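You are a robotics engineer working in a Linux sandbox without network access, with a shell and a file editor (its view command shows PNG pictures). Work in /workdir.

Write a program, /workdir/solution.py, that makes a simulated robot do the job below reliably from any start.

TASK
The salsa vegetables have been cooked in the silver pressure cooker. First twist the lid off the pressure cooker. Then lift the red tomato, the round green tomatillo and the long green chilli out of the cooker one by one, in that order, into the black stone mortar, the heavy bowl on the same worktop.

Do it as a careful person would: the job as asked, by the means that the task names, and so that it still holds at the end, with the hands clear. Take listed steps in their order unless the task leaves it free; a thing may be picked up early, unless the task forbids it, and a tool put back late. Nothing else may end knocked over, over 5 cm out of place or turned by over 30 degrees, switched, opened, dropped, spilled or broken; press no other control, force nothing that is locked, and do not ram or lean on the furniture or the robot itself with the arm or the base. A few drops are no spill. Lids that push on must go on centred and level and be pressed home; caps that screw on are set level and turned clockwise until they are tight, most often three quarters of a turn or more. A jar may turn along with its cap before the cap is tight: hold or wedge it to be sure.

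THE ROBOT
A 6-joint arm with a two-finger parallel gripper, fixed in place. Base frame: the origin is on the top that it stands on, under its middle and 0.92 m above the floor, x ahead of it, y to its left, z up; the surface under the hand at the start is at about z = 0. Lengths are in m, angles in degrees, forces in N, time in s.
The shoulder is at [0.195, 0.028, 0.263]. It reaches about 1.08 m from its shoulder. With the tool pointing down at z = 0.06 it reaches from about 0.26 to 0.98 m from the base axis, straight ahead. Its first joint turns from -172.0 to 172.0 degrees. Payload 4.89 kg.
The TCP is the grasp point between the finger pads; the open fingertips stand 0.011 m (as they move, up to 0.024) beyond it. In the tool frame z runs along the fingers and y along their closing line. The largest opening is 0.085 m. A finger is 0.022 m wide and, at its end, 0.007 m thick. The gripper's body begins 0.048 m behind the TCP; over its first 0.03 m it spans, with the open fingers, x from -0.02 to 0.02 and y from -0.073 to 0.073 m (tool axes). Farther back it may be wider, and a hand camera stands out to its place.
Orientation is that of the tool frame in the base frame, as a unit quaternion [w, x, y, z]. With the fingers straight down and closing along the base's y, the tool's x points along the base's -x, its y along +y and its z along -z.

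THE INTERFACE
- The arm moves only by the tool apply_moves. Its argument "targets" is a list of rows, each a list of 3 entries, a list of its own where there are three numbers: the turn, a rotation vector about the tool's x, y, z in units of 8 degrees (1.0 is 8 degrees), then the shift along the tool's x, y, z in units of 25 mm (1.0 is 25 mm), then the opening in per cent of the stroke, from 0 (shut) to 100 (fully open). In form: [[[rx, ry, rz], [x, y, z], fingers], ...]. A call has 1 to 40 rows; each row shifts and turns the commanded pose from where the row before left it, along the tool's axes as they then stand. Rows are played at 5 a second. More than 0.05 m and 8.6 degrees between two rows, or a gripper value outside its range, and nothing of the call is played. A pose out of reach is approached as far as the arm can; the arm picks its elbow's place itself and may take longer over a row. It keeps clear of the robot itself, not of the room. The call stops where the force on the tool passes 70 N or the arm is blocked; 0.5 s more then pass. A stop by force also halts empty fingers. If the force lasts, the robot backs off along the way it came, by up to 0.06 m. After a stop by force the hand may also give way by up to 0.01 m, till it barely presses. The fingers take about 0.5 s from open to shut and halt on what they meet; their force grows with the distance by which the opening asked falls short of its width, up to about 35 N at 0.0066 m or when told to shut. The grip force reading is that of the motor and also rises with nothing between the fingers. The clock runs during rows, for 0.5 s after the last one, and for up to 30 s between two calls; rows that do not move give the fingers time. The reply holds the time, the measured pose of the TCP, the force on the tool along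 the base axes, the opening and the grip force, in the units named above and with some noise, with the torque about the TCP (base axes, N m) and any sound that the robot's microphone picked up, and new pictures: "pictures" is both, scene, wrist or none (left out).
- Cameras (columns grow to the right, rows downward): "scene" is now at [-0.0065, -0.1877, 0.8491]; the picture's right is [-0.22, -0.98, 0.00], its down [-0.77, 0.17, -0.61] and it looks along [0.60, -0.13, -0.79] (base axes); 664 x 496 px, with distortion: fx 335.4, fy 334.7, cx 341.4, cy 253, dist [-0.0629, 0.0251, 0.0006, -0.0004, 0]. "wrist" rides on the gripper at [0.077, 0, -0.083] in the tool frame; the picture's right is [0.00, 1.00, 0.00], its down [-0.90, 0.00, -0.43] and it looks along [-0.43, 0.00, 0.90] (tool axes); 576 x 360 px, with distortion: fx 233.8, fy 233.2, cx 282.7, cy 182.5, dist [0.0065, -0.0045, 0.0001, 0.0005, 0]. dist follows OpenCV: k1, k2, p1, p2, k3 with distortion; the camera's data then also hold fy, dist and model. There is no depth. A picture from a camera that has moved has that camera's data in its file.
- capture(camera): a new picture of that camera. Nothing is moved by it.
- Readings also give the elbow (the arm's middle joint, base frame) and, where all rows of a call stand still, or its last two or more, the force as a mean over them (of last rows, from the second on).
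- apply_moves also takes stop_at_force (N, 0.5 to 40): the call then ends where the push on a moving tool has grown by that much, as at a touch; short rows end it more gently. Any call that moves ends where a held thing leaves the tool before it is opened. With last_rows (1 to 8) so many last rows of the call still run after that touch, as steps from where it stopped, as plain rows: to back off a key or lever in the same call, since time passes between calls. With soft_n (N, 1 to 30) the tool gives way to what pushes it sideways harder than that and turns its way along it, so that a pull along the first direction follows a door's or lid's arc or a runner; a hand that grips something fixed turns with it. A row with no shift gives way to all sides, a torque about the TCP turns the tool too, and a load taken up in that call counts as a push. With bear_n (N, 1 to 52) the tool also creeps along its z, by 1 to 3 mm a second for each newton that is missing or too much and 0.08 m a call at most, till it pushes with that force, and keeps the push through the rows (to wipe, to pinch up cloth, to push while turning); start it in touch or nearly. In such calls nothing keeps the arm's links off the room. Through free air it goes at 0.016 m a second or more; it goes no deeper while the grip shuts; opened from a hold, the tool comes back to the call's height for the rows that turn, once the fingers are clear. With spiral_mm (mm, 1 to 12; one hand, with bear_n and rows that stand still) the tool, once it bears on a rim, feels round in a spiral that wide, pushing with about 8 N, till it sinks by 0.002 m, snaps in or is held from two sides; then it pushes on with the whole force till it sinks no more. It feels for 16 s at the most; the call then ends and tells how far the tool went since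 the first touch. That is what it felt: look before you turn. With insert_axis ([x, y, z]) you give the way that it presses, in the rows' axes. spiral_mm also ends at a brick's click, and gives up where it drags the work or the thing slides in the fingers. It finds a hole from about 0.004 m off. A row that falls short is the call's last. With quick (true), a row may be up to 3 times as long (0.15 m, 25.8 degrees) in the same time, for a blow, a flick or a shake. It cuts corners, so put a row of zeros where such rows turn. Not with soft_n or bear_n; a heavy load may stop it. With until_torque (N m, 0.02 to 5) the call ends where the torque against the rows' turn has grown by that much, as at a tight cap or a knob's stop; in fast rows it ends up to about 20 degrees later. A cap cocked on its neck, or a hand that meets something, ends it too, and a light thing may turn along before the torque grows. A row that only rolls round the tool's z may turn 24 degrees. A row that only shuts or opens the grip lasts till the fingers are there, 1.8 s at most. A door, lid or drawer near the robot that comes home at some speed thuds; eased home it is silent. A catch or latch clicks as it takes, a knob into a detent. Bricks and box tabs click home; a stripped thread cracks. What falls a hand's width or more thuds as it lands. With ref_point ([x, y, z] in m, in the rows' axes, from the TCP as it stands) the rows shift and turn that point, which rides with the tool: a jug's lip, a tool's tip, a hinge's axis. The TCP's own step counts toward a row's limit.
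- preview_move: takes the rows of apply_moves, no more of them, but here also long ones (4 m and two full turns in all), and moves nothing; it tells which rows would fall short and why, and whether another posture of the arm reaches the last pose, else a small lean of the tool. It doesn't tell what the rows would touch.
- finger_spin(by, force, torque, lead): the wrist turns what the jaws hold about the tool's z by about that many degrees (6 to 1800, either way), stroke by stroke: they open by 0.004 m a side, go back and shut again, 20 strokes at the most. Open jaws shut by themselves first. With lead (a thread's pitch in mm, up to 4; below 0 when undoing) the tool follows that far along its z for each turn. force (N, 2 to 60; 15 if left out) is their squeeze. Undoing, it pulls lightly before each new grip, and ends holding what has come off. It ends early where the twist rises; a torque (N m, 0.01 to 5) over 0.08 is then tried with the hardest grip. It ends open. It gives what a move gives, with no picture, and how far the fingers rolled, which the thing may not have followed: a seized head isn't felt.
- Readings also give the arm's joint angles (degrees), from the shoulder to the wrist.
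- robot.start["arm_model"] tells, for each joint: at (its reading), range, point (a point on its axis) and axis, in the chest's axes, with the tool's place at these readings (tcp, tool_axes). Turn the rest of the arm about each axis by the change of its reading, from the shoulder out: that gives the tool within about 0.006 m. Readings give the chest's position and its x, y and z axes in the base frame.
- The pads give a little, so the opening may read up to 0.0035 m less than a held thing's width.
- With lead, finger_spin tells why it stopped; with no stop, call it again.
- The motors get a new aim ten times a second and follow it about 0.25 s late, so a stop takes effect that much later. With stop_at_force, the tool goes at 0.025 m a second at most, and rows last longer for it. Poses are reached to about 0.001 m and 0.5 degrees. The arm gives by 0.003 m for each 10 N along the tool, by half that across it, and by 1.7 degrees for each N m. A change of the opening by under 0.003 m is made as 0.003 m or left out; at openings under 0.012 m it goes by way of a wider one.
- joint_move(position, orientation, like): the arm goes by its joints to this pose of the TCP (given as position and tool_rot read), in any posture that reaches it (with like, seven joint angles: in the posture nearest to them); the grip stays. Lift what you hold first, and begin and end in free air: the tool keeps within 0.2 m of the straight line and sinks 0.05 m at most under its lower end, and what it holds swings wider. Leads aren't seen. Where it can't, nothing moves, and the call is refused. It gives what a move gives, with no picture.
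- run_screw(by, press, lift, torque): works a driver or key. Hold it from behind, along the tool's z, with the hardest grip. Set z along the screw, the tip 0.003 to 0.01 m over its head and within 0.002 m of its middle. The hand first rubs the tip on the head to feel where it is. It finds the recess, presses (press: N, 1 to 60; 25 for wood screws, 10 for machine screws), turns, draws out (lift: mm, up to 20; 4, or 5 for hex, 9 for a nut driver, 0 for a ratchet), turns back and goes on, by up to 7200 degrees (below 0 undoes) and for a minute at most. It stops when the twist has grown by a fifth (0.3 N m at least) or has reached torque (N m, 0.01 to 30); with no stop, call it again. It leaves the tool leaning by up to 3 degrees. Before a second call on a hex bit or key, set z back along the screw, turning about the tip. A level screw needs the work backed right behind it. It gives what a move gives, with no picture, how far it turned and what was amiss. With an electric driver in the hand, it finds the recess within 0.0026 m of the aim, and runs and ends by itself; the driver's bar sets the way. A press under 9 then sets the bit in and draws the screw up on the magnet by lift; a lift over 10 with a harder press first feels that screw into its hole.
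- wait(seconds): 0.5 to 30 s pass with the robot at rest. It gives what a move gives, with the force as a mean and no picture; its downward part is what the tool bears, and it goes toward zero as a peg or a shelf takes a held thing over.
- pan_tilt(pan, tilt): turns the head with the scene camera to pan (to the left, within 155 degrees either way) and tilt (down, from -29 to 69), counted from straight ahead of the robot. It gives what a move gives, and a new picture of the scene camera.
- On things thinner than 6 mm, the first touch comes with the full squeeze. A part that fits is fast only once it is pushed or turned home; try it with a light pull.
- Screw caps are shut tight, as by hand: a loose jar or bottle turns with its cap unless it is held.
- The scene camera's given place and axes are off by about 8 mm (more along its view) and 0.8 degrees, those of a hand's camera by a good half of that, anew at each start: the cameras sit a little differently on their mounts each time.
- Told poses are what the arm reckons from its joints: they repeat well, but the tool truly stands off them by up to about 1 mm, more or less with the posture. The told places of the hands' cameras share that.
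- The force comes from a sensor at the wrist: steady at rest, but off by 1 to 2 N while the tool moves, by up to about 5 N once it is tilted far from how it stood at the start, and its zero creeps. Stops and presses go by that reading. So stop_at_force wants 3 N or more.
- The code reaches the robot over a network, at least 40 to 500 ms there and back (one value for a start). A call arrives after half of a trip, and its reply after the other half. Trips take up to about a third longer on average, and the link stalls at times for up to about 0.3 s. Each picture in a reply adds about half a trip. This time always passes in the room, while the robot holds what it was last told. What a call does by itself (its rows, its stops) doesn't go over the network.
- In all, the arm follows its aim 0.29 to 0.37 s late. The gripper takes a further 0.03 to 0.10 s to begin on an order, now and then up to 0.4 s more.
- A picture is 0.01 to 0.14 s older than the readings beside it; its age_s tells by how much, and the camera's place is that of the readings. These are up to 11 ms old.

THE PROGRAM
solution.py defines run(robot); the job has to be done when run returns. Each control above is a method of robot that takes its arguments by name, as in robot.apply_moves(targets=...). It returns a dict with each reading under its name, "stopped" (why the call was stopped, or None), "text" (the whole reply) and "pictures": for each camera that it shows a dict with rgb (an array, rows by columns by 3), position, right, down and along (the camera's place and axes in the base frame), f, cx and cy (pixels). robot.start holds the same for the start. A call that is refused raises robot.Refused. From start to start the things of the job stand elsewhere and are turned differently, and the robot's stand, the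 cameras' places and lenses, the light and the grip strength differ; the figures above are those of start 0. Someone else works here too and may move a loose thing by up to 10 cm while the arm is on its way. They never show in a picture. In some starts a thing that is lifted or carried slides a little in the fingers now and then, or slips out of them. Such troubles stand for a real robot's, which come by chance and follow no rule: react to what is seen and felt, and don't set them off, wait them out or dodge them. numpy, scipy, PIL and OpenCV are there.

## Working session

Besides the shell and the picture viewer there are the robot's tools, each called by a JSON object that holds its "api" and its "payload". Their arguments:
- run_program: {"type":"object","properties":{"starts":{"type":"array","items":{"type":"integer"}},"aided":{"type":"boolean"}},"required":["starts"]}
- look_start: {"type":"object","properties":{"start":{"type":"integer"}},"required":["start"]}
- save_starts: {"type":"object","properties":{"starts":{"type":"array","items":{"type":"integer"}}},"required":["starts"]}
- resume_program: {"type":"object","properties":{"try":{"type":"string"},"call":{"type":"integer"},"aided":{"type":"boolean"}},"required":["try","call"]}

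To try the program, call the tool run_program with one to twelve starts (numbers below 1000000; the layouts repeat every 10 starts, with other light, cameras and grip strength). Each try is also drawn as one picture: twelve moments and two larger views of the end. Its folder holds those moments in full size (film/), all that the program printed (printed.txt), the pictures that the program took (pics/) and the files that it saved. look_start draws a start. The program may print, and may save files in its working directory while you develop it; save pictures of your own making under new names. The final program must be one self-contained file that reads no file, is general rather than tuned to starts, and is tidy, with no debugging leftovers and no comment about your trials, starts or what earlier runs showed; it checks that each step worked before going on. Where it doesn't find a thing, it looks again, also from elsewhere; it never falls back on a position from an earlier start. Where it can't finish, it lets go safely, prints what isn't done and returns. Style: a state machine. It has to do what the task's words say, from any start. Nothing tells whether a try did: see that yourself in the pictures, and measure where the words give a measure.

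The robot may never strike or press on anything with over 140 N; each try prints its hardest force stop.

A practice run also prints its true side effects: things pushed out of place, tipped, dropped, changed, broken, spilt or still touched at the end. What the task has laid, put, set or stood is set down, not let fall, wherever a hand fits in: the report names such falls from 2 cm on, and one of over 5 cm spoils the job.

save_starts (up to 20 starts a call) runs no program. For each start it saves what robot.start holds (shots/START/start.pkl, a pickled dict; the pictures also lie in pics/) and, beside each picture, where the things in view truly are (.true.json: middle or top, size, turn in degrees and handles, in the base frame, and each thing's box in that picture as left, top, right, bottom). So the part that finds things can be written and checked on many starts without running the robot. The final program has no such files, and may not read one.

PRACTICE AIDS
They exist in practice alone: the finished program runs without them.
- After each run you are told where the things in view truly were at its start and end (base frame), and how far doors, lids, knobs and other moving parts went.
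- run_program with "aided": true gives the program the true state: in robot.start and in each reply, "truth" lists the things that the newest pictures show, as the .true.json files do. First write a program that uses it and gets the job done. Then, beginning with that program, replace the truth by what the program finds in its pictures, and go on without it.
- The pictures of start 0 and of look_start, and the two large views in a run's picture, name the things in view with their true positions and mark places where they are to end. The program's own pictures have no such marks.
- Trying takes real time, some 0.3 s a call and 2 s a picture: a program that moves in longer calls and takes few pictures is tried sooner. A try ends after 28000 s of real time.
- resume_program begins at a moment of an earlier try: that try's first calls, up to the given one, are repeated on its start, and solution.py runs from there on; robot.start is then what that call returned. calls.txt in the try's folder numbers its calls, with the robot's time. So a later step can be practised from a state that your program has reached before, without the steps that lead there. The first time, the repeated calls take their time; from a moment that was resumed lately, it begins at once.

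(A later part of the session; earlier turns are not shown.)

```bash
cd /workdir; cat src/50_job.py
```

```text
# ---------------------------------------------------------------- the job

# Wide views as (target, camera height, yaw). The yaws vary for the sake of the calibration.
SURVEY_VIEWS = [(reach * heading(angle), WIDE_VIEW, angle + swing) for reach, angle, swing in
                ((0.62, -40, -15), (0.48, -15, 45), (0.70, 12, 0), (0.50, -8, -35))]
FURTHER_VIEWS = [(reach * heading(angle), WIDE_VIEW, angle) for reach, angle in
                 ((0.78, -30.0), (0.45, -30.0), (0.60, -65.0), (0.45, 15.0), (0.65, 40.0))]

# Stands for the lid as the thing in the hand.
LID = object()


class Job:
    """The state machine: each state is a method that acts, checks and returns the next state."""

    def __init__(self, robot):
        self.robot = robot
        self.arm = Arm(robot)
        self.eye = Eye(robot, self.arm)
        self.wide_pictures = []
        self.white = self.grid = self.bare = None
        self.cooker = self.mortar = None
        self.lid_handle = self.pot_handle = None
        self.gap_needed = RELEASE_GAP
        self.lid_pose, self.lid_rooms, self.lid_searches = None, [], 4
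        self.lid_astray = self.lid_off = False
        self.held, self.full_grip = None, STRONG_GRIP
        self.blocked, self.tries = [], Counter()
        self.waiting, self.in_mortar = list(VEGETABLES), {}

    def run(self):
        state, visits = self.survey, Counter()
        try:
            while state is not None:
                step = state.__name__, len(self.waiting)
                visits[step] += 1
                if visits[step] > 14:
                    raise CannotFinish(f"the step '{step[0]}' keeps failing")
                try:
                    state = state()
                except (Setback, self.robot.Refused) as setback:
                    print(f"Setback in '{step[0]}': {setback}.")
                    state = self.withdraw
            print("Done: the lid is off and the tomato, tomatillo and chilli are in the mortar.")
        except CannotFinish as reason:
            self.let_go()
            left = ["take the lid off"] * (not self.lid_off)
            left += [f"put the {kind.name} into the mortar" for kind in self.waiting]
            print(f"Stopped, because {reason}. Not done: {', '.join(left)}.")

    # ---- looking

    def centre_on(self, finder, name, near, other, yaw):
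        """Find a vessel, from further off if need be; returns its place and a close picture."""
        views = [(near, CLOSE_VIEW, yaw), (near, WIDE_VIEW, yaw + 35.0),
                 (near, WIDE_VIEW, yaw - 35.0)] + SURVEY_VIEWS + FURTHER_VIEWS
        for target, height, facing in views:
            for _ in range(3):
                picture = self.eye.look(target, height, facing)
                centre = finder(picture, other)
                if centre is None:
                    break
                if height == CLOSE_VIEW and apart(centre, target) < 0.03:
                    return centre, picture
                target, height, facing = centre, CLOSE_VIEW, yaw
        raise CannotFinish(f"the {name} is not to be found")

    def survey(self):
        """Look over the worktop, calibrate the camera and find the cooker and the mortar."""
        self.arm.rise(TRAVEL_Z + 0.1)
        for views in [SURVEY_VIEWS] + [[view] for view in FURTHER_VIEWS]:
            self.wide_pictures += [self.eye.look(*view) for view in views]
            mount = calibrate(self.wide_pictures)
            if mount is None:
                continue
            self.eye.mount = mount
            for picture in self.wide_pictures:
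                picture.set_mount(mount)
                mortar = find_mortar(picture, None)
                if mortar is not None:
                    stone = stone_colour(picture, mortar)
                    self.mortar, self.white = mortar, stone - stone.mean()
            for picture in self.wide_pictures if self.mortar is not None else []:
                self.cooker = find_cooker(picture, self.mortar)
                if self.cooker is not None:
                    return self.map_worktop
        raise CannotFinish("the cooker and the mortar are not both to be found")

    def map_worktop(self):
        self.grid, pictures = Grid((self.cooker + self.mortar) / 2, 0.65, 0.003), self.wide_pictures
        self.bare = np.any([bare_worktop(self.grid, picture, pictures[i + 1:])
                            for i, picture in enumerate(pictures[:-1])], axis=0)
        return self.inspect_cooker

    def known_obstacles(self):
        obstacles = [drum(self.cooker, POT_RADIUS, POT_RIM),
                     drum(self.mortar, MORTAR_RADIUS, MORTAR_RIM)]
        if self.pot_handle is not None:
            obstacles.append(handle(level(self.cooker, POT_HANDLE_Z), self.pot_handle))
        return obstacles + self.lid_obstacles()

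    def lid_obstacles(self):
        if self.lid_pose is None:
            return []
        knob, rot = self.lid_pose
        return [drum(knob, LID_RADIUS, LID_EDGE - POT_RIM), drum(knob, LID_RADIUS / 2, knob[2]),
                handle(knob + (LID_HANDLE_Z - KNOB_TOP) * UP, bearing(-rot[:, 0]))]

    # ---- the lid

    def inspect_cooker(self):
        """See how far the lid is turned, and choose what to do about it."""
        yaw = (bearing(self.cooker) if self.lid_handle is None
               else (self.lid_handle + self.pot_handle) / 2)
        self.cooker, picture = self.centre_on(find_cooker, "cooker", self.cooker, self.mortar, yaw)
        if find_open_pot(picture, self.mortar) is not None:
            self.lid_off = True
            return self.fetch
        self.lid_handle, self.pot_handle = find_handles(picture, self.cooker)
        self.lid_pose = level(self.cooker, KNOB_TOP), hand_down(self.lid_handle)
        gap = self.lid_handle - self.pot_handle
        if gap >= self.gap_needed:
            return self.lift_lid if self.lid_rooms else self.find_lid_room
        return self.pinch_handles if gap < pinched_gap(PINCH_ROLLS[-1]) - 7.0 else self.twist_lid

    def pinch_handles(self):
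        """Shut the jaws on both handles and lean the hand over, which shears them apart."""
        arm, gap = self.arm, self.lid_handle - self.pot_handle
        rolls = [roll for roll in PINCH_ROLLS if pinched_gap(roll) >= gap]

        def pose(gap, roll, back=0.0):
            return pinch_pose(self.cooker, self.pot_handle, gap, roll, back)

        arm.grip = 85.0
        arm.move(*pose(gap, rolls[0], 0.15))
        arm.move(*pose(gap, rolls[0], 0.10))
        if arm.feel(pose(gap, rolls[0])[0], 8.0, step=0.005):
            raise Setback("the fingers met something before they were round the handles")
        arm.set_fingers(0.0, rows=3, pressing=True)
        if not 0.022 < arm.width < 0.055:
            raise Setback("the handles are not between the fingers")
        for _ in range(3):
            rolls = [roll for roll in rolls if roll > np.degrees(np.arccos(-arm.aim[1][2, 2])) + 1]
            stopped = arm.follow([pose(pinched_gap(roll), roll) for roll in rolls], pressing=True)
            if not stopped or "left the tool" not in stopped:
                break
        arm.set_fingers(0.064, rows=3, pressing=True)
        arm.move(arm.aim[0] - 0.04 * arm.aim[1][:, 2], step=0.02)
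        arm.move(level(arm.aim[0], TRAVEL_Z), hand_down(self.lid_handle))
        return self.inspect_cooker

    def twist_lid(self):
        """Bear on the dome with spread fingers, which holds the pot fast, and turn the lid."""
        arm = self.arm
        still_to_go = self.gap_needed + 14.0 - (self.lid_handle - self.pot_handle)
        arm.grip = 100.0
        arm.move(level(self.cooker, KNOB_TOP + 0.05), hand_down(self.lid_handle + CLEAR_OF_VALVE))
        touched = (arm.feel(level(self.cooker, ON_DOME_Z + 0.012), 5.0, step=0.005)
                   or arm.feel(level(self.cooker, ON_DOME_Z - 0.012), 4.0, step=0.002))
        if not touched or abs(arm.position[2] - ON_DOME_Z) > 0.007:
            raise Setback("the fingers did not land on the lid's dome")
        arm.follow([arm.aim] * 8, bear_n=50.0)
        position, rot = arm.aim
        arm.follow([(position, turn(angle * UP) @ rot)
                    for angle in np.arange(2.0, still_to_go + 1.0, 2.0)], bear_n=50.0)
        arm.rise(arm.position[2] + 0.04, step=0.01)
        return self.inspect_cooker

    def find_lid_room(self):
        """Choose bare worktop for the lid, and confirm it in a fresh picture."""
        grid, bare, pictures = self.grid, self.bare, self.wide_pictures
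        passable = bare | (apart(grid.flat, self.cooker) < LID_RADIUS + 0.07)
        for angle in (self.pot_handle, self.lid_handle):
            passable |= handle(self.cooker, angle)(grid.flat) < 0.045

        def rooms(bare):
            return plan_lid_rooms(self.arm, grid, bare, passable, self.cooker, self.lid_handle)

        views = [(spot + 0.05 * heading(angle), WIDE_VIEW, angle) for spot, angle in rooms(bare)]
        for view in views + SURVEY_VIEWS + FURTHER_VIEWS:
            picture = self.eye.look(*view)
            bare = bare_worktop(grid, picture, pictures)
            passable |= bare
            self.lid_rooms = rooms(bare)
            if self.lid_rooms:
                return self.inspect_cooker
            pictures.append(picture)
        raise CannotFinish("there is no room on the worktop for the lid")

    def lift_lid(self):
        """Take the lid by its knob, after a small trial lift that shows whether it is free."""
        arm, (knob, rot) = self.arm, self.lid_pose
        arm.grip = 65.0
        arm.move(level(knob - 0.05 * rot[:, 2], CARRY_Z + 0.03), rot)
        arm.move(knob - 0.05 * rot[:, 2])
        self.reach_for("knob", knob - 0.001 * rot[:, 2])
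        unloaded, seat = arm.rest()[2], arm.aim[0]
        arm.set_fingers(0.0, rows=4)
        if abs(arm.width - KNOB_WIDTH) > 0.006:
            raise Setback("the knob is not between the fingers")
        arm.move(seat + 0.009 * UP, step=0.002)
        if unloaded - arm.rest()[2] > 1.7 * LID_WEIGHT:
            arm.move(seat, step=0.002)
            self.gap_needed = self.lid_handle - self.pot_handle + 4.0
            raise Setback("the lid is still locked")
        self.held, self.full_grip = LID, arm.squeeze
        self.lid_astray, self.gap_needed = True, -np.inf
        return self.lay_lid_down

    def lay_lid_down(self):
        """Carry the lid to the first of its places; a further try takes the next one."""
        spot, angle = self.lid_rooms[0]
        self.carry(level(self.arm.aim[0], KNOB_TOP + 0.045), step=0.01)
        self.carry(level(spot, KNOB_TOP + 0.045), hand_down(angle))
        self.lid_rooms.append(self.lid_rooms.pop(0))
        self.set_down(level(spot, RESTING_KNOB), 0.025, LID_WEIGHT + 2.0)
        self.lid_astray = False
        self.lid_pose = level(spot, RESTING_KNOB), hand_down(angle)
        return self.inspect_cooker

    def recover_lid(self):
        """See where the lid has fallen, and take it up again unless it lies on the worktop."""
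        self.lid_searches -= 1
        side = bearing(self.lid_rooms[0][0] - self.cooker)
        near = self.cooker + 0.13 * heading(side)
        for first in (135.0, 110.0):
            pictures = [self.eye.look(near, CLOSE_VIEW, side + first + swing, aslant=0.15)
                        for swing in (0.0, 45.0, 90.0)]
            self.lid_pose = find_fallen_lid(pictures, near)
            if self.lid_pose is not None:
                if self.lid_pose[0][2] > RESTING_KNOB + 0.02 and self.arm.reaches(*self.lid_pose):
                    return self.lift_lid
                break
        self.lid_astray = False
        return self.inspect_cooker

    # ---- holding things

    def reach_for(self, name, goal):
        """Bring the open fingers round a thing; a touch just short of it is what it lies on."""
        arm = self.arm
        back = (arm.aim[0] - goal) / np.linalg.norm(arm.aim[0] - goal)
        if arm.feel(goal + 0.012 * back, 6.0, step=0.005) or arm.feel(goal, 4.0, step=0.002):
            if (arm.position - goal) @ back > 0.006:
                self.blocked.append(arm.aim)
                raise Setback(f"the hand met something on its way to the {name}")
            arm.move(arm.position + 0.0025 * back)

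    def check_hold(self):
        """Take up slack if the held thing has slid, and give it up if it is gone."""
        arm = self.arm
        if self.held is LID:
            holding = arm.width > KNOB_WIDTH / 2
        else:
            least = self.held.kind.squeezes[1]
            if arm.squeeze < least:
                arm.rest()
            for _ in range(2):
                if arm.squeeze < least:
                    arm.set_fingers(arm.grip / 100.0 * STROKE - 0.0032)
            holding = arm.squeeze >= SLACK_GRIP
        if not holding:
            self.held = None
            raise Setback("the load slipped out of the fingers")

    def carry(self, goal, rot=None, step=0.02):
        for _ in range(4):
            stopped = self.arm.follow(self.arm.line(goal, rot, step, spin=6.0))
            self.check_hold()
            if not stopped:
                return
            if "left the tool" not in stopped:
                break
        raise Setback("the load was stopped on its way")

    def set_down(self, goal, highest, force):
        """Lower the load until it rests, at most `highest` above `goal`, and let go of it."""
        arm = self.arm
        touched = (arm.feel(goal + (highest + 0.005) * UP, force + 2.0, step=0.005)
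                   or arm.feel(goal - 0.012 * UP, force, step=0.002))
        self.check_hold()
        if not touched or arm.position[2] > goal[2] + highest:
            self.blocked.append(arm.aim)
            raise Setback("the load did not come to rest where it should")
        arm.set_fingers(arm.width + 0.010)
        self.held = None
        arm.rise(arm.aim[0][2] + 0.05, step=0.008)

    def grip_gently(self, kind, span):
        """Close just so far that the vegetable pushes back, and never so far as to crush it.

        The jaws make no small steps, so each tighter try begins from a wider opening.
        """
        arm, (usual, most) = self.arm, kind.bites
        opening = span * (1.0 - usual * np.clip(STRONG_GRIP / self.full_grip, 1.0, 1.45))
        tightest = (span if span == kind.length else kind.width) * (1.0 - most)
        for _ in range(12):
            arm.set_fingers(opening)
            touching = arm.reading["stopped"] or arm.width > opening + 0.001
            arm.rest()
            if arm.squeeze >= kind.squeezes[0]:
                return
            touching = touching or arm.squeeze > SLACK_GRIP
            if opening == tightest and not touching:
                break
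            opening = max(opening - (0.0007 if touching else 0.0024), tightest)
            arm.set_fingers(opening + 0.008)
        raise Setback(f"the {kind.name} is not between the fingers")

    # ---- the vegetables

    def fetch(self):
        """Look into the pot for the next vegetable and lift it out."""
        kind = self.waiting[0]
        for swing in (0.0, 40.0):
            self.cooker, picture = self.centre_on(find_open_pot, "open pot", self.cooker,
                                                  self.mortar, bearing(self.cooker) + swing)
            pieces = find_pieces(picture, self.white, self.cooker, POT_WALL[0][0], POT_FLOOR)
            if kind not in pieces:
                continue
            self.tries[kind] += 1
            grasp = plan_grasp(self.arm, kind, pieces, POT_FLOOR,
                               [vessel(self.cooker, POT_WALL)], self.blocked)
            # Every fourth try does the other thing, in case the usual one gets nowhere.
            if grasp is None or (grasp.merit < SURE_GRASP) != (self.tries[kind] % 4 == 0):
                return self.rake_inwards(pieces[kind])
            return self.pick(pieces[kind], grasp)
        return self.search_worktop

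    def rake_inwards(self, piece):
        """Run one finger down the pot's wall behind a vegetable, and draw it to the middle."""
        arm, opening = self.arm, piece.kind.width + 0.007
        (position, rot), drawn_in = plan_rake(arm, piece, self.cooker, opening)
        outwards = heading(bearing(piece.centre - self.cooker))
        arm.grip = 100.0 * opening / STROKE
        arm.move(level(position, CARRY_Z + 0.04), rot)
        if arm.feel(position + 0.020 * UP, 5.0, step=0.005):
            raise Setback(f"the hand met something on its way to the {piece.kind.name}")
        if arm.feel(arm.aim[0] + 0.012 * outwards, 3.0, step=0.001):
            arm.move(arm.aim[0] - 0.001 * outwards)
        arm.feel(level(arm.aim[0], position[2]), 3.0, step=0.001)
        arm.follow(arm.line(*drawn_in, step=0.002, spin=1.0), stop_at_force=5.0)
        arm.rise(arm.aim[0][2] + 0.05, step=0.008)
        return self.fetch

    def search_worktop(self):
        """The next vegetable is in neither vessel: look for it on the worktop."""
        kind = self.waiting[0]
        between = [(point, CLOSE_VIEW, bearing(point))
                   for point in np.linspace(self.cooker, self.mortar, 4)]
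        for target, height, yaw in between + SURVEY_VIEWS + FURTHER_VIEWS:
            pieces = find_pieces(self.eye.look(target, height, yaw), self.white, target, 0.4, 0.0)
            if kind not in pieces:
                continue
            near = level(pieces[kind].centre)
            pieces = find_pieces(self.eye.look(near, CLOSE_VIEW, bearing(near)),
                                 self.white, near, 0.1, 0.0)
            if kind in pieces and apart(near, self.mortar) < MORTAR_RADIUS:
                return self.check_mortar
            if kind in pieces and apart(near, self.cooker) > POT_RADIUS:
                inside = self.grid.margin(self.bare)
                clutter = [lambda points: 0.004 + 0.1 * np.maximum(inside(points), -0.07)]
                grasp = plan_grasp(self.arm, kind, pieces, 0.0,
                                   self.known_obstacles() + clutter, self.blocked)
                if grasp is None:
                    raise CannotFinish(f"there is no room to grip the {kind.name}")
                return self.pick(pieces[kind], grasp)
        raise CannotFinish(f"the {kind.name} is not to be found")

    def pick(self, piece, grasp):
        arm, kind = self.arm, piece.kind
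        bare = np.all([self.bare] + [gap(self.grid.flat) > 0.02 for gap in self.lid_obstacles()], 0)
        route = plan_route(self.grid, bare, level(grasp.position), self.mortar)
        arm.grip = 100.0 * grasp.opening / STROKE
        arm.move(level(grasp.position, CARRY_Z + 0.04), grasp.rot)
        arm.move(level(grasp.position, CARRY_Z))
        self.reach_for(kind.name, grasp.position)
        self.grip_gently(kind, grasp.span)
        if kind.width + 0.004 < arm.width < kind.length - 0.0075:
            raise Setback(f"the {kind.name} sits askew in the fingers")
        self.held = Load(kind, (piece.centre - arm.position) @ arm.rot,
                         by_ends=arm.width > kind.width + 0.004)
        self.carry(arm.aim[0] + 0.03 * UP, step=0.006)
        self.carry(level(arm.aim[0], CARRY_Z))
        for corner in route:
            self.carry(level(corner, CARRY_Z), hand_down(bearing(corner)), step=0.025)
        return self.deliver

    def deliver(self):
        """Bring the vegetable over the mortar, look where there is room and lay it there."""
        arm, load = self.arm, self.held
        self.carry(level(arm.aim[0], max(CARRY_Z, arm.aim[0][2])))
        for z in (CARRY_Z, CARRY_Z, CARRY_Z + 0.1, CARRY_Z + 0.1, CARRY_Z + 0.15, CARRY_Z):
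            yaw = bearing(self.mortar)
            self.carry(level(self.mortar, z) + 0.015 * heading(yaw), hand_down(yaw))
            picture = self.eye.picture()
            picture.hide(arm.position + load.outline @ arm.rot.T)
            mortar = find_mortar(picture, self.cooker, least=0.3)
            if mortar is not None:
                shift, self.mortar = apart(mortar, self.mortar), mortar
                if shift < 0.01:
                    break
                self.in_mortar = {}
        else:
            raise Setback("the mortar is not below the hand")
        others = {**self.pieces_in_mortar(picture), **self.in_mortar}
        others.pop(load.kind, None)
        spot, rot = plan_set_down(arm, load, self.mortar, others.values(), self.blocked)
        self.carry(level(spot, CARRY_Z - 0.05), rot)
        self.set_down(level(spot, load.tcp_height(MORTAR_FLOOR)), 0.049, 3.0)
        return self.check_mortar

    def pieces_in_mortar(self, picture):
        return find_pieces(picture, self.white, self.mortar, MORTAR_RADIUS, MORTAR_FLOOR)

    def check_mortar(self):
        """See which vegetables lie in the mortar."""
        self.in_mortar = {}
        for swing in (0.0, 40.0):
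            self.mortar, picture = self.centre_on(find_mortar, "mortar", self.mortar, self.cooker,
                                                  bearing(self.mortar) + swing)
            self.in_mortar.update(self.pieces_in_mortar(picture))
            if all(kind in self.in_mortar or kind in self.waiting[1:] for kind in VEGETABLES):
                break
        self.waiting = [kind for kind in VEGETABLES if kind not in self.in_mortar]
        return self.fetch if self.waiting else None

    # ---- when something has gone wrong

    def withdraw(self):
        """Go on with a load, or get the empty hand clear and start again from looking."""
        arm = self.arm
        if self.held is not None:
            return self.lay_lid_down if self.held is LID else self.deliver
        if arm.aim[0][2] < CARRY_Z:
            if arm.squeeze > SLACK_GRIP:
                arm.set_fingers(arm.width + 0.02)
            if apart(arm.position, self.cooker) > POT_RADIUS and arm.rot[2, 2] > -0.95:
                arm.move(arm.aim[0] - 0.03 * arm.aim[1][:, 2], step=0.01)
            arm.rise(CARRY_Z, step=0.015)
        if self.cooker is None or self.mortar is None:
            return self.survey
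        if self.lid_astray and self.lid_searches:
            return self.recover_lid
        return self.check_mortar if self.lid_off else self.inspect_cooker

    def let_go(self):
        """Set any load down where it is, and lift the hand clear."""
        arm = self.arm
        try:
            if self.held is not None:
                arm.feel(level(arm.aim[0], 0.015), 3.0)
            arm.set_fingers(arm.width + 0.012)
            arm.rise(TRAVEL_Z, step=0.015)
        except (Setback, self.robot.Refused) as setback:
            print(f"The hand could not be lifted clear: {setback}.")


def run(robot):
    Job(robot).run()
```

```bash
cd /workdir; ls runs/080_start43; grep -n "" runs/080_start43/trace.txt | sed -n 60,200p | cut -c1-220
```

```text
calls.txt
film
film.png
log.pkl
mount.pkl
pics
printed.txt
solution.py
trace.txt
60:     #48 apply rows 2 g 20.0  93.8 [0.4873, -0.4317, 0.2508] [-0.2, 0.5, -0.2] 0.0199 0.0  
61:     #49 apply rows 2 g 20.0  95.0 [0.4872, -0.4317, 0.2598] [-0.6, 0.4, -0.5] 0.0199 0.1  
62:> recover_lid 95.0
63:     #50 apply rows 4 g 20.0  96.5 [0.4874, -0.4315, 0.3301] [-0.3, 0.3, -0.7] 0.0199 0.1  
64:     #51 apply rows 21 g 85.0  101.4 [0.5602, -0.2709, 0.3831] [0.0, 1.3, -0.5] 0.0847 0.0  
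65:     #53 apply rows 9 g 85.0  104.1 [0.5218, -0.2465, 0.383] [0.3, 1.1, 0.2] 0.0847 0.2  
66:     #55 apply rows 9 g 85.0  106.7 [0.4789, -0.2557, 0.3829] [-0.2, 1.1, -0.2] 0.0847 0.1  
67:   lid [ 0.487 -0.433  0.204] [ 0.  2. -0.] -12 lift_lid
68:> lift_lid 106.7
69:     #57 apply rows 9 g 55.2  111.8 [0.4883, -0.4334, 0.2896] [0.0, 1.1, 0.0] 0.0547 0.1  
70:     #58 apply rows 3 g 55.2  113.1 [0.4886, -0.4333, 0.2539] [-0.2, 0.6, -0.1] 0.0547 0.1  
71:     #59 apply rows 8 g 55.2 {'stop_at_force': 6.0} 115.4 [0.4873, -0.4332, 0.2172] [-0.3, 0.6, 0.0] 0.0547 0.1  
72:   feel False 115.4 [0.4873, -0.4332, 0.2172] [-0.3, 0.6, 0.0] 0.0547 0.1
73:     #60 apply rows 6 g 55.2 {'stop_at_force': 4.0} 117.3 [0.4869, -0.4329, 0.205] [-0.3, 0.0, 0.1] 0.0547 0.1  
74:   feel False 117.3 [0.4869, -0.4329, 0.205] [-0.3, 0.0, 0.1] 0.0547 0.1
75:     #61 wait  {'seconds': 0.5} 118.4 [0.4868, -0.4329, 0.205] [-0.3, 0.4, -0.1] 0.0547 0.1  
76:     #62 apply rows 4 g 0.0  120.1 [0.4871, -0.4321, 0.2056] [-0.9, 3.6, 2.2] 0.0281 42.6  
77:     #63 apply rows 6 g 0.0  122.1 [0.4868, -0.4335, 0.2136] [-0.9, 0.3, -5.9] 0.0281 43.1  
78:     #64 wait  {'seconds': 0.5} 123.1 [0.4868, -0.4334, 0.2135] [-0.9, 0.3, -5.9] 0.0281 42.9  
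79:> lay_lid_down 123.1
80:     #65 apply rows 4 g 0.0  124.7 [0.4872, -0.433, 0.251] [-0.6, 0.5, -6.0] 0.0281 43.5  
81:     #66 apply rows 15 g 0.0  128.4 [0.5407, -0.1516, 0.2513] [-0.3, 0.0, -5.4] 0.0281 43.3  
82:     #67 apply rows 33 g 0.0 {'stop_at_force': 10.0} 135.7 [0.5402, -0.1521, 0.0856] [0.0, 0.0, -5.2] 0.0281 42.2  
83:   feel False 135.7 [0.5402, -0.1521, 0.0856] [0.0, 0.0, -5.2] 0.0281 42.2
84:     #68 apply rows 21 g 0.0 {'stop_at_force': 8.0} 140.1 [0.5393, -0.1517, 0.0546] [-0.4, -0.1, -5.0] 0.0281 43.1 stopped in row 19: the force on the tool chan 
85:   feel True 140.1 [0.5393, -0.1517, 0.0546] [-0.4, -0.1, -5.0] 0.0281 43.1
86:     #69 apply rows 2 g 38.1  141.4 [0.5403, -0.1515, 0.0547] [-0.2, 0.4, -0.1] 0.0384 0.0  
87:     #70 apply rows 8 g 38.1  143.8 [0.54, -0.1515, 0.1039] [-0.3, -0.1, -0.3] 0.0384 0.1  
88:> inspect_cooker 143.8
89:     #71 apply rows 9 g 38.1  146.3 [0.5397, -0.1514, 0.3297] [-0.3, 0.5, -0.4] 0.0384 0.1  
90:     #72 apply rows 12 g 85.0  149.4 [0.5378, -0.4608, 0.3528] [0.0, 0.1, -0.8] 0.0852 0.1  
91:   cooker [ 0.4871 -0.4297  0.    ] lid -11.0 pot -49.8 gap 38.8
92:> fetch 149.4
93:     #74 apply rows 3 g 85.0  151.0 [0.5311, -0.4681, 0.3526] [0.7, -0.3, -0.6] 0.0852 0.1  
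94:    plan_grasp ('tomato', [0.458, -0.3969, 0.029], 46, [0.4582, -0.3971, 0.0304], [[9.0, 5.0, -0.0], 135.0], 0.085, 'merit', 0.0043)
95:     #76 apply rows 26 g 85.0  157.5 [0.4587, -0.3966, 0.2991] [-0.4, -0.8, -0.2] 0.0852 0.2  
96:     #77 apply rows 3 g 85.0  158.8 [0.459, -0.3966, 0.2596] [-0.5, -0.6, -0.2] 0.0852 0.1  
97:     #78 apply rows 40 g 85.0 {'stop_at_force': 6.0} 167.6 [0.4593, -0.3991, 0.0601] [0.1, -0.3, 0.0] 0.0852 0.1  
98:     #79 apply rows 4 g 85.0 {'stop_at_force': 6.0} 169.1 [0.4581, -0.3974, 0.0417] [0.1, -0.7, 0.3] 0.0852 0.1  
99:   feel False 169.1 [0.4581, -0.3974, 0.0417] [0.1, -0.7, 0.3] 0.0852 0.1
100:     #80 apply rows 6 g 85.0 {'stop_at_force': 4.0} 171.1 [0.4583, -0.3966, 0.0298] [0.3, -0.5, 0.0] 0.0852 0.0  
101:   feel False 171.1 [0.4583, -0.3966, 0.0298] [0.3, -0.5, 0.0] 0.0852 0.0
102:     #81 apply rows 2 g 67.9  172.6 [0.4578, -0.3968, 0.0307] [0.1, -0.2, 2.4] 0.0684 5.0  
103:     #82 wait  {'seconds': 0.5} 173.6 [0.4579, -0.3968, 0.0306] [0.1, -0.4, 2.4] 0.0684 5.0  
104:   grip None 173.6 [0.4579, -0.3968, 0.0306] [0.1, -0.4, 2.4] 0.0684 5.0
105:     #83 apply rows 5 g 67.9  175.4 [0.4575, -0.3973, 0.06] [-0.3, -0.4, -1.3] 0.0684 4.4  
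106:     #84 apply rows 10 g 67.9  178.1 [0.457, -0.3962, 0.2595] [0.1, 0.0, -1.4] 0.0679 3.1  
107:     #85 apply rows 32 g 67.9  182.0 [0.3705, -0.3323, 0.2589] [0.3, -0.3, -0.1] 0.0667 0.1 stopped in row 17: the held thing left the to 
108:     #86 wait  {'seconds': 0.5} 183.1 [0.3706, -0.3324, 0.2589] [0.1, -0.1, -0.3] 0.0667 0.0  
109:     #87 apply rows 2 g 64.7  184.2 [0.3705, -0.3324, 0.2588] [0.3, -0.1, -0.1] 0.0636 0.1  
110:     #88 apply rows 2 g 61.5  185.4 [0.3705, -0.3324, 0.2588] [0.3, -0.3, 0.0] 0.0607 0.1  
111:> withdraw 185.4
112:> check_mortar 185.4
113:     #89 apply rows 4 g 61.5  186.9 [0.3706, -0.3325, 0.33] [-0.5, -0.2, -0.5] 0.0607 0.1  
114:     #90 apply rows 23 g 85.0  192.3 [0.8313, 0.1229, 0.3592] [-0.2, 0.4, -0.4] 0.0852 0.1  
115:     #92 apply rows 8 g 85.0  195.0 [0.8353, 0.1621, 0.3536] [0.0, 0.9, 0.0] 0.0852 0.1  
116:> fetch 195.0
117:     #94 apply rows 25 g 85.0  201.0 [0.5315, -0.4686, 0.3524] [0.1, 0.0, -0.3] 0.0852 0.0  
118:     #96 apply rows 8 g 85.0  203.6 [0.5458, -0.4315, 0.3525] [0.2, 0.2, -0.1] 0.0852 0.0  
119:> search_worktop 203.6
120:     #98 apply rows 8 g 85.0  206.2 [0.5307, -0.469, 0.3523] [0.2, 0.3, -0.4] 0.0852 0.1  
121:     #100 apply rows 9 g 85.0  208.9 [0.644, -0.2699, 0.3526] [-0.3, 0.0, -0.1] 0.0852 0.1  
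122:     #102 apply rows 9 g 85.0  211.6 [0.7511, -0.07, 0.3539] [-0.3, 0.1, -0.4] 0.0852 0.0  
123:     #104 apply rows 8 g 85.0  214.1 [0.8315, 0.1243, 0.3594] [-0.4, -0.2, 0.0] 0.0852 0.1  
124:     #106 apply rows 24 g 85.0  219.8 [0.5088, -0.4472, 0.4727] [0.1, -0.2, -0.6] 0.0852 0.1  
125:     #108 apply rows 11 g 85.0  223.0 [0.272, -0.367, 0.3521] [-0.1, -0.8, 0.1] 0.0852 0.0  
126:    plan_grasp ('tomato', [0.2377, -0.3198, 0.023], 97, [0.2404, -0.3202, 0.0311], [[3.0, 18.0, -0.0], 98.0], 0.0652, 'merit', 0.0055)
127:     #110 apply rows 23 g 65.2  229.3 [0.2406, -0.3205, 0.2994] [0.2, 0.2, 0.0] 0.0653 0.1  
128:     #111 apply rows 3 g 65.2  230.6 [0.2409, -0.3207, 0.2597] [0.2, 0.7, -0.2] 0.0653 0.0  
129:     #112 apply rows 40 g 65.2 {'stop_at_force': 6.0} 239.4 [0.2389, -0.3192, 0.0616] [0.7, 0.6, 0.0] 0.0653 0.1  
130:     #113 apply rows 4 g 65.2 {'stop_at_force': 6.0} 240.9 [0.2409, -0.32, 0.0432] [0.6, 0.8, 0.0] 0.0653 0.1  
131:   feel False 240.9 [0.2409, -0.32, 0.0432] [0.6, 0.8, 0.0] 0.0653 0.1
132:     #114 apply rows 6 g 65.2 {'stop_at_force': 4.0} 242.8 [0.2408, -0.3202, 0.0308] [-0.2, 0.9, -0.2] 0.0653 0.1  
133:   feel False 242.8 [0.2408, -0.3202, 0.0308] [-0.2, 0.9, -0.2] 0.0653 0.1
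134:     #115 apply rows 2 g 45.2  244.3 [0.2409, -0.3201, 0.0312] [0.1, 0.5, -0.1] 0.0475 0.0 stopped in row 2: the held thing left the too 
135:     #116 wait  {'seconds': 0.5} 245.4 [0.2409, -0.3201, 0.0311] [0.1, 0.6, -0.1] 0.0444 0.2  
136:     #117 apply rows 2 g 52.5  246.7 [0.2409, -0.3201, 0.0311] [0.3, 0.6, -0.2] 0.0523 0.0  
137:     #118 apply rows 2 g 44.5  248.1 [0.2408, -0.3201, 0.0311] [0.0, 0.4, -0.3] 0.0444 0.0  
138:     #119 wait  {'seconds': 0.5} 249.1 [0.2408, -0.3201, 0.0311] [0.0, 0.5, -0.2] 0.0444 0.3  
139:     #120 apply rows 2 g 51.3  250.3 [0.2409, -0.3201, 0.0311] [-0.1, 0.9, -0.5] 0.0516 0.1  
140:     #121 apply rows 2 g 43.3  251.6 [0.2409, -0.3201, 0.0311] [0.1, 0.6, -0.4] 0.0439 1.0  
141:     #122 wait  {'seconds': 0.5} 252.7 [0.2409, -0.3201, 0.0311] [-0.1, 1.1, -0.2] 0.0439 0.9  
142:     #123 apply rows 2 g 51.3  254.2 [0.2408, -0.3201, 0.0311] [-0.3, 0.6, -0.3] 0.0516 0.0  
143:     #124 apply rows 2 g 43.3  255.5 [0.2409, -0.3201, 0.0311] [0.2, 0.6, -0.1] 0.0439 0.6  
144:     #125 wait  {'seconds': 0.5} 256.6 [0.2409, -0.3201, 0.0311] [-0.1, 0.6, 0.1] 0.0439 0.7  
145:> withdraw 256.6
146:     #126 apply rows 4 g 43.3  258.1 [0.2504, -0.3216, 0.0595] [-0.2, 0.7, -0.5] 0.0437 0.0  
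147:     #127 apply rows 15 g 43.3  261.8 [0.2503, -0.3208, 0.2605] [0.3, 0.6, -0.4] 0.0437 0.1  
148:> check_mortar 261.8
149:     #128 apply rows 4 g 43.3  263.4 [0.2507, -0.3209, 0.3304] [0.2, 0.4, -0.3] 0.0437 0.0  
150:     #129 apply rows 26 g 85.0  269.3 [0.833, 0.1232, 0.3578] [-0.5, 0.4, -0.3] 0.0852 0.1  
151:     #131 apply rows 8 g 85.0  271.9 [0.8359, 0.1609, 0.3527] [0.2, 1.2, 0.2] 0.0852 0.2  
152:> fetch 271.9
153:     #133 apply rows 25 g 85.0  278.0 [0.529, -0.4683, 0.3528] [0.0, 0.0, -0.5] 0.0852 0.0  
154:     #135 apply rows 8 g 85.0  280.5 [0.543, -0.4319, 0.3532] [-0.3, 0.5, -0.4] 0.0852 0.2  
155:> search_worktop 280.5
156:     #137 apply rows 8 g 85.0  283.1 [0.5286, -0.4677, 0.353] [0.0, 0.5, -0.4] 0.0852 0.1  
157:     #139 apply rows 9 g 85.0  285.8 [0.6426, -0.2695, 0.3528] [-0.2, -0.2, -0.3] 0.0852 0.1  
158:     #141 apply rows 9 g 85.0  288.5 [0.7517, -0.07, 0.3525] [0.0, 0.4, -0.3] 0.0852 0.0  
159:     #143 apply rows 8 g 85.0  291.0 [0.8344, 0.1221, 0.3579] [-0.2, 0.5, -0.3] 0.0852 0.1  
160:     #144 apply rows 2 g 85.0  292.1 [0.8329, 0.124, 0.3579] [-0.7, 0.4, -0.4] 0.0852 0.0  
161:     #146 apply rows 24 g 85.0  297.9 [0.5078, -0.446, 0.4731] [-0.2, -0.1, -0.7] 0.0852 0.2  
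162:     #148 apply rows 11 g 85.0  301.0 [0.271, -0.3667, 0.3522] [-0.2, -0.5, 0.0] 0.0852 0.1  
163:    plan_grasp ('tomato', [0.2375, -0.3198, 0.023], 99, [0.2411, -0.32, 0.0322], [[1.0, 22.0, -0.0], 100.0], 0.0652, 'merit', 0.0055)
164:     #150 apply rows 24 g 65.2  307.5 [0.2412, -0.3207, 0.3] [0.3, 0.5, 0.0] 0.0653 0.1  
165:     #151 apply rows 3 g 65.2  308.8 [0.2415, -0.3205, 0.2599] [0.1, 1.2, 0.2] 0.0653 0.1  
166:     #152 apply rows 40 g 65.2 {'stop_at_force': 6.0} 317.6 [0.2423, -0.3193, 0.0617] [0.3, 0.5, 0.1] 0.0653 0.1  
167:     #153 apply rows 4 g 65.2 {'stop_at_force': 6.0} 319.1 [0.2414, -0.3198, 0.0438] [0.2, 0.5, -0.1] 0.0653 0.0  
168:   feel False 319.1 [0.2414, -0.3198, 0.0438] [0.2, 0.5, -0.1] 0.0653 0.0
169:     #154 apply rows 7 g 65.2 {'stop_at_force': 4.0} 321.2 [0.2414, -0.3192, 0.032] [0.2, 0.3, 0.2] 0.0653 0.0  
170:   feel False 321.2 [0.2414, -0.3192, 0.032] [0.2, 0.3, 0.2] 0.0653 0.0
171:     #155 apply rows 2 g 45.2  322.6 [0.2415, -0.3192, 0.032] [0.0, 0.8, 0.3] 0.0451 0.4  
172:     #156 wait  {'seconds': 0.5} 323.6 [0.2415, -0.3192, 0.032] [0.2, 0.6, 0.1] 0.0451 0.0  
173:     #157 apply rows 2 g 51.3  324.9 [0.2415, -0.3192, 0.032] [0.0, 1.1, 0.3] 0.0511 0.0  
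174:     #158 apply rows 2 g 43.3  326.3 [0.2416, -0.3192, 0.0321] [0.6, 1.0, 0.6] 0.0444 2.5  
175:     #159 wait  {'seconds': 0.5} 327.3 [0.2416, -0.3192, 0.0321] [0.3, 0.7, 0.7] 0.0444 2.5  
176:     #160 apply rows 2 g 51.3  328.7 [0.2416, -0.3192, 0.032] [0.1, 1.0, 0.1] 0.0521 0.1  
177:     #161 apply rows 2 g 43.3  330.2 [0.241, -0.3191, 0.0317] [0.0, 0.6, 0.1] 0.0439 0.0 stopped in row 2: the held thing left the too 
178:     #162 wait  {'seconds': 0.5} 331.2 [0.2411, -0.319, 0.0317] [0.5, 0.5, -0.2] 0.0439 0.1  
179:     #163 apply rows 2 g 51.3  332.6 [0.2411, -0.319, 0.0317] [0.1, 0.8, -0.1] 0.0521 0.2  
180:     #164 apply rows 2 g 43.3  333.9 [0.2411, -0.319, 0.0316] [0.2, 0.7, 0.2] 0.0439 0.0  
181:     #165 wait  {'seconds': 0.5} 335.0 [0.2411, -0.319, 0.0316] [0.1, 0.5, 0.0] 0.0439 0.1  
182:> withdraw 335.0
183:     #166 apply rows 4 g 43.3  336.5 [0.2519, -0.3195, 0.0596] [0.2, 0.6, -0.7] 0.0439 0.1  
184:     #167 apply rows 15 g 43.3  340.2 [0.2522, -0.3196, 0.2599] [0.1, 0.6, -0.6] 0.0439 0.2  
185:> check_mortar 340.2
186:     #168 apply rows 4 g 43.3  341.8 [0.2521, -0.3197, 0.3297] [0.1, 0.6, -0.5] 0.0439 0.0  
187:     #169 apply rows 26 g 85.0  347.7 [0.8327, 0.1243, 0.3579] [-0.4, 0.5, 0.0] 0.0852 0.1  
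188:     #171 apply rows 8 g 85.0  350.4 [0.8356, 0.1618, 0.3531] [-0.1, 0.7, 0.3] 0.0852 0.0  
189:> fetch 350.4
190:     #173 apply rows 25 g 85.0  356.4 [0.5293, -0.4679, 0.3534] [-0.2, -0.4, -0.2] 0.0852 0.1  
191:     #175 apply rows 8 g 85.0  359.0 [0.5445, -0.4316, 0.3534] [-0.3, 0.3, -0.5] 0.0852 0.1  
192:> search_worktop 359.0
193:     #177 apply rows 8 g 85.0  361.5 [0.5296, -0.4679, 0.3531] [-0.2, 0.1, -0.3] 0.0852 0.1  
194:     #179 apply rows 9 g 85.0  364.2 [0.6435, -0.2694, 0.353] [-0.3, -0.3, 0.0] 0.0852 0.0  
195:     #181 apply rows 9 g 85.0  367.0 [0.7515, -0.0699, 0.3529] [-0.3, 0.0, -0.6] 0.0852 0.0  
196:     #183 apply rows 8 g 85.0  369.5 [0.8331, 0.1226, 0.3579] [-0.4, 0.2, -0.2] 0.0852 0.1  
197:     #185 apply rows 24 g 85.0  375.2 [0.5077, -0.4458, 0.4728] [-0.4, -0.3, -0.1] 0.0852 0.1  
198:     #187 apply rows 11 g 85.0  378.3 [0.272, -0.3655, 0.3526] [-0.1, -0.3, -0.1] 0.0852 0.0  
199:    plan_grasp ('tomato', [0.2377, -0.3202, 0.023], 99, [0.2404, -0.3204, 0.0311], [[2.0, 19.0, -0.0], 100.0], 0.0652, 'merit', 0.0055)
200:     #189 apply rows 24 g 65.2  384.8 [0.2402, -0.32, 0.3002] [0.2, 0.6, 0.2] 0.0653 0.0  
```

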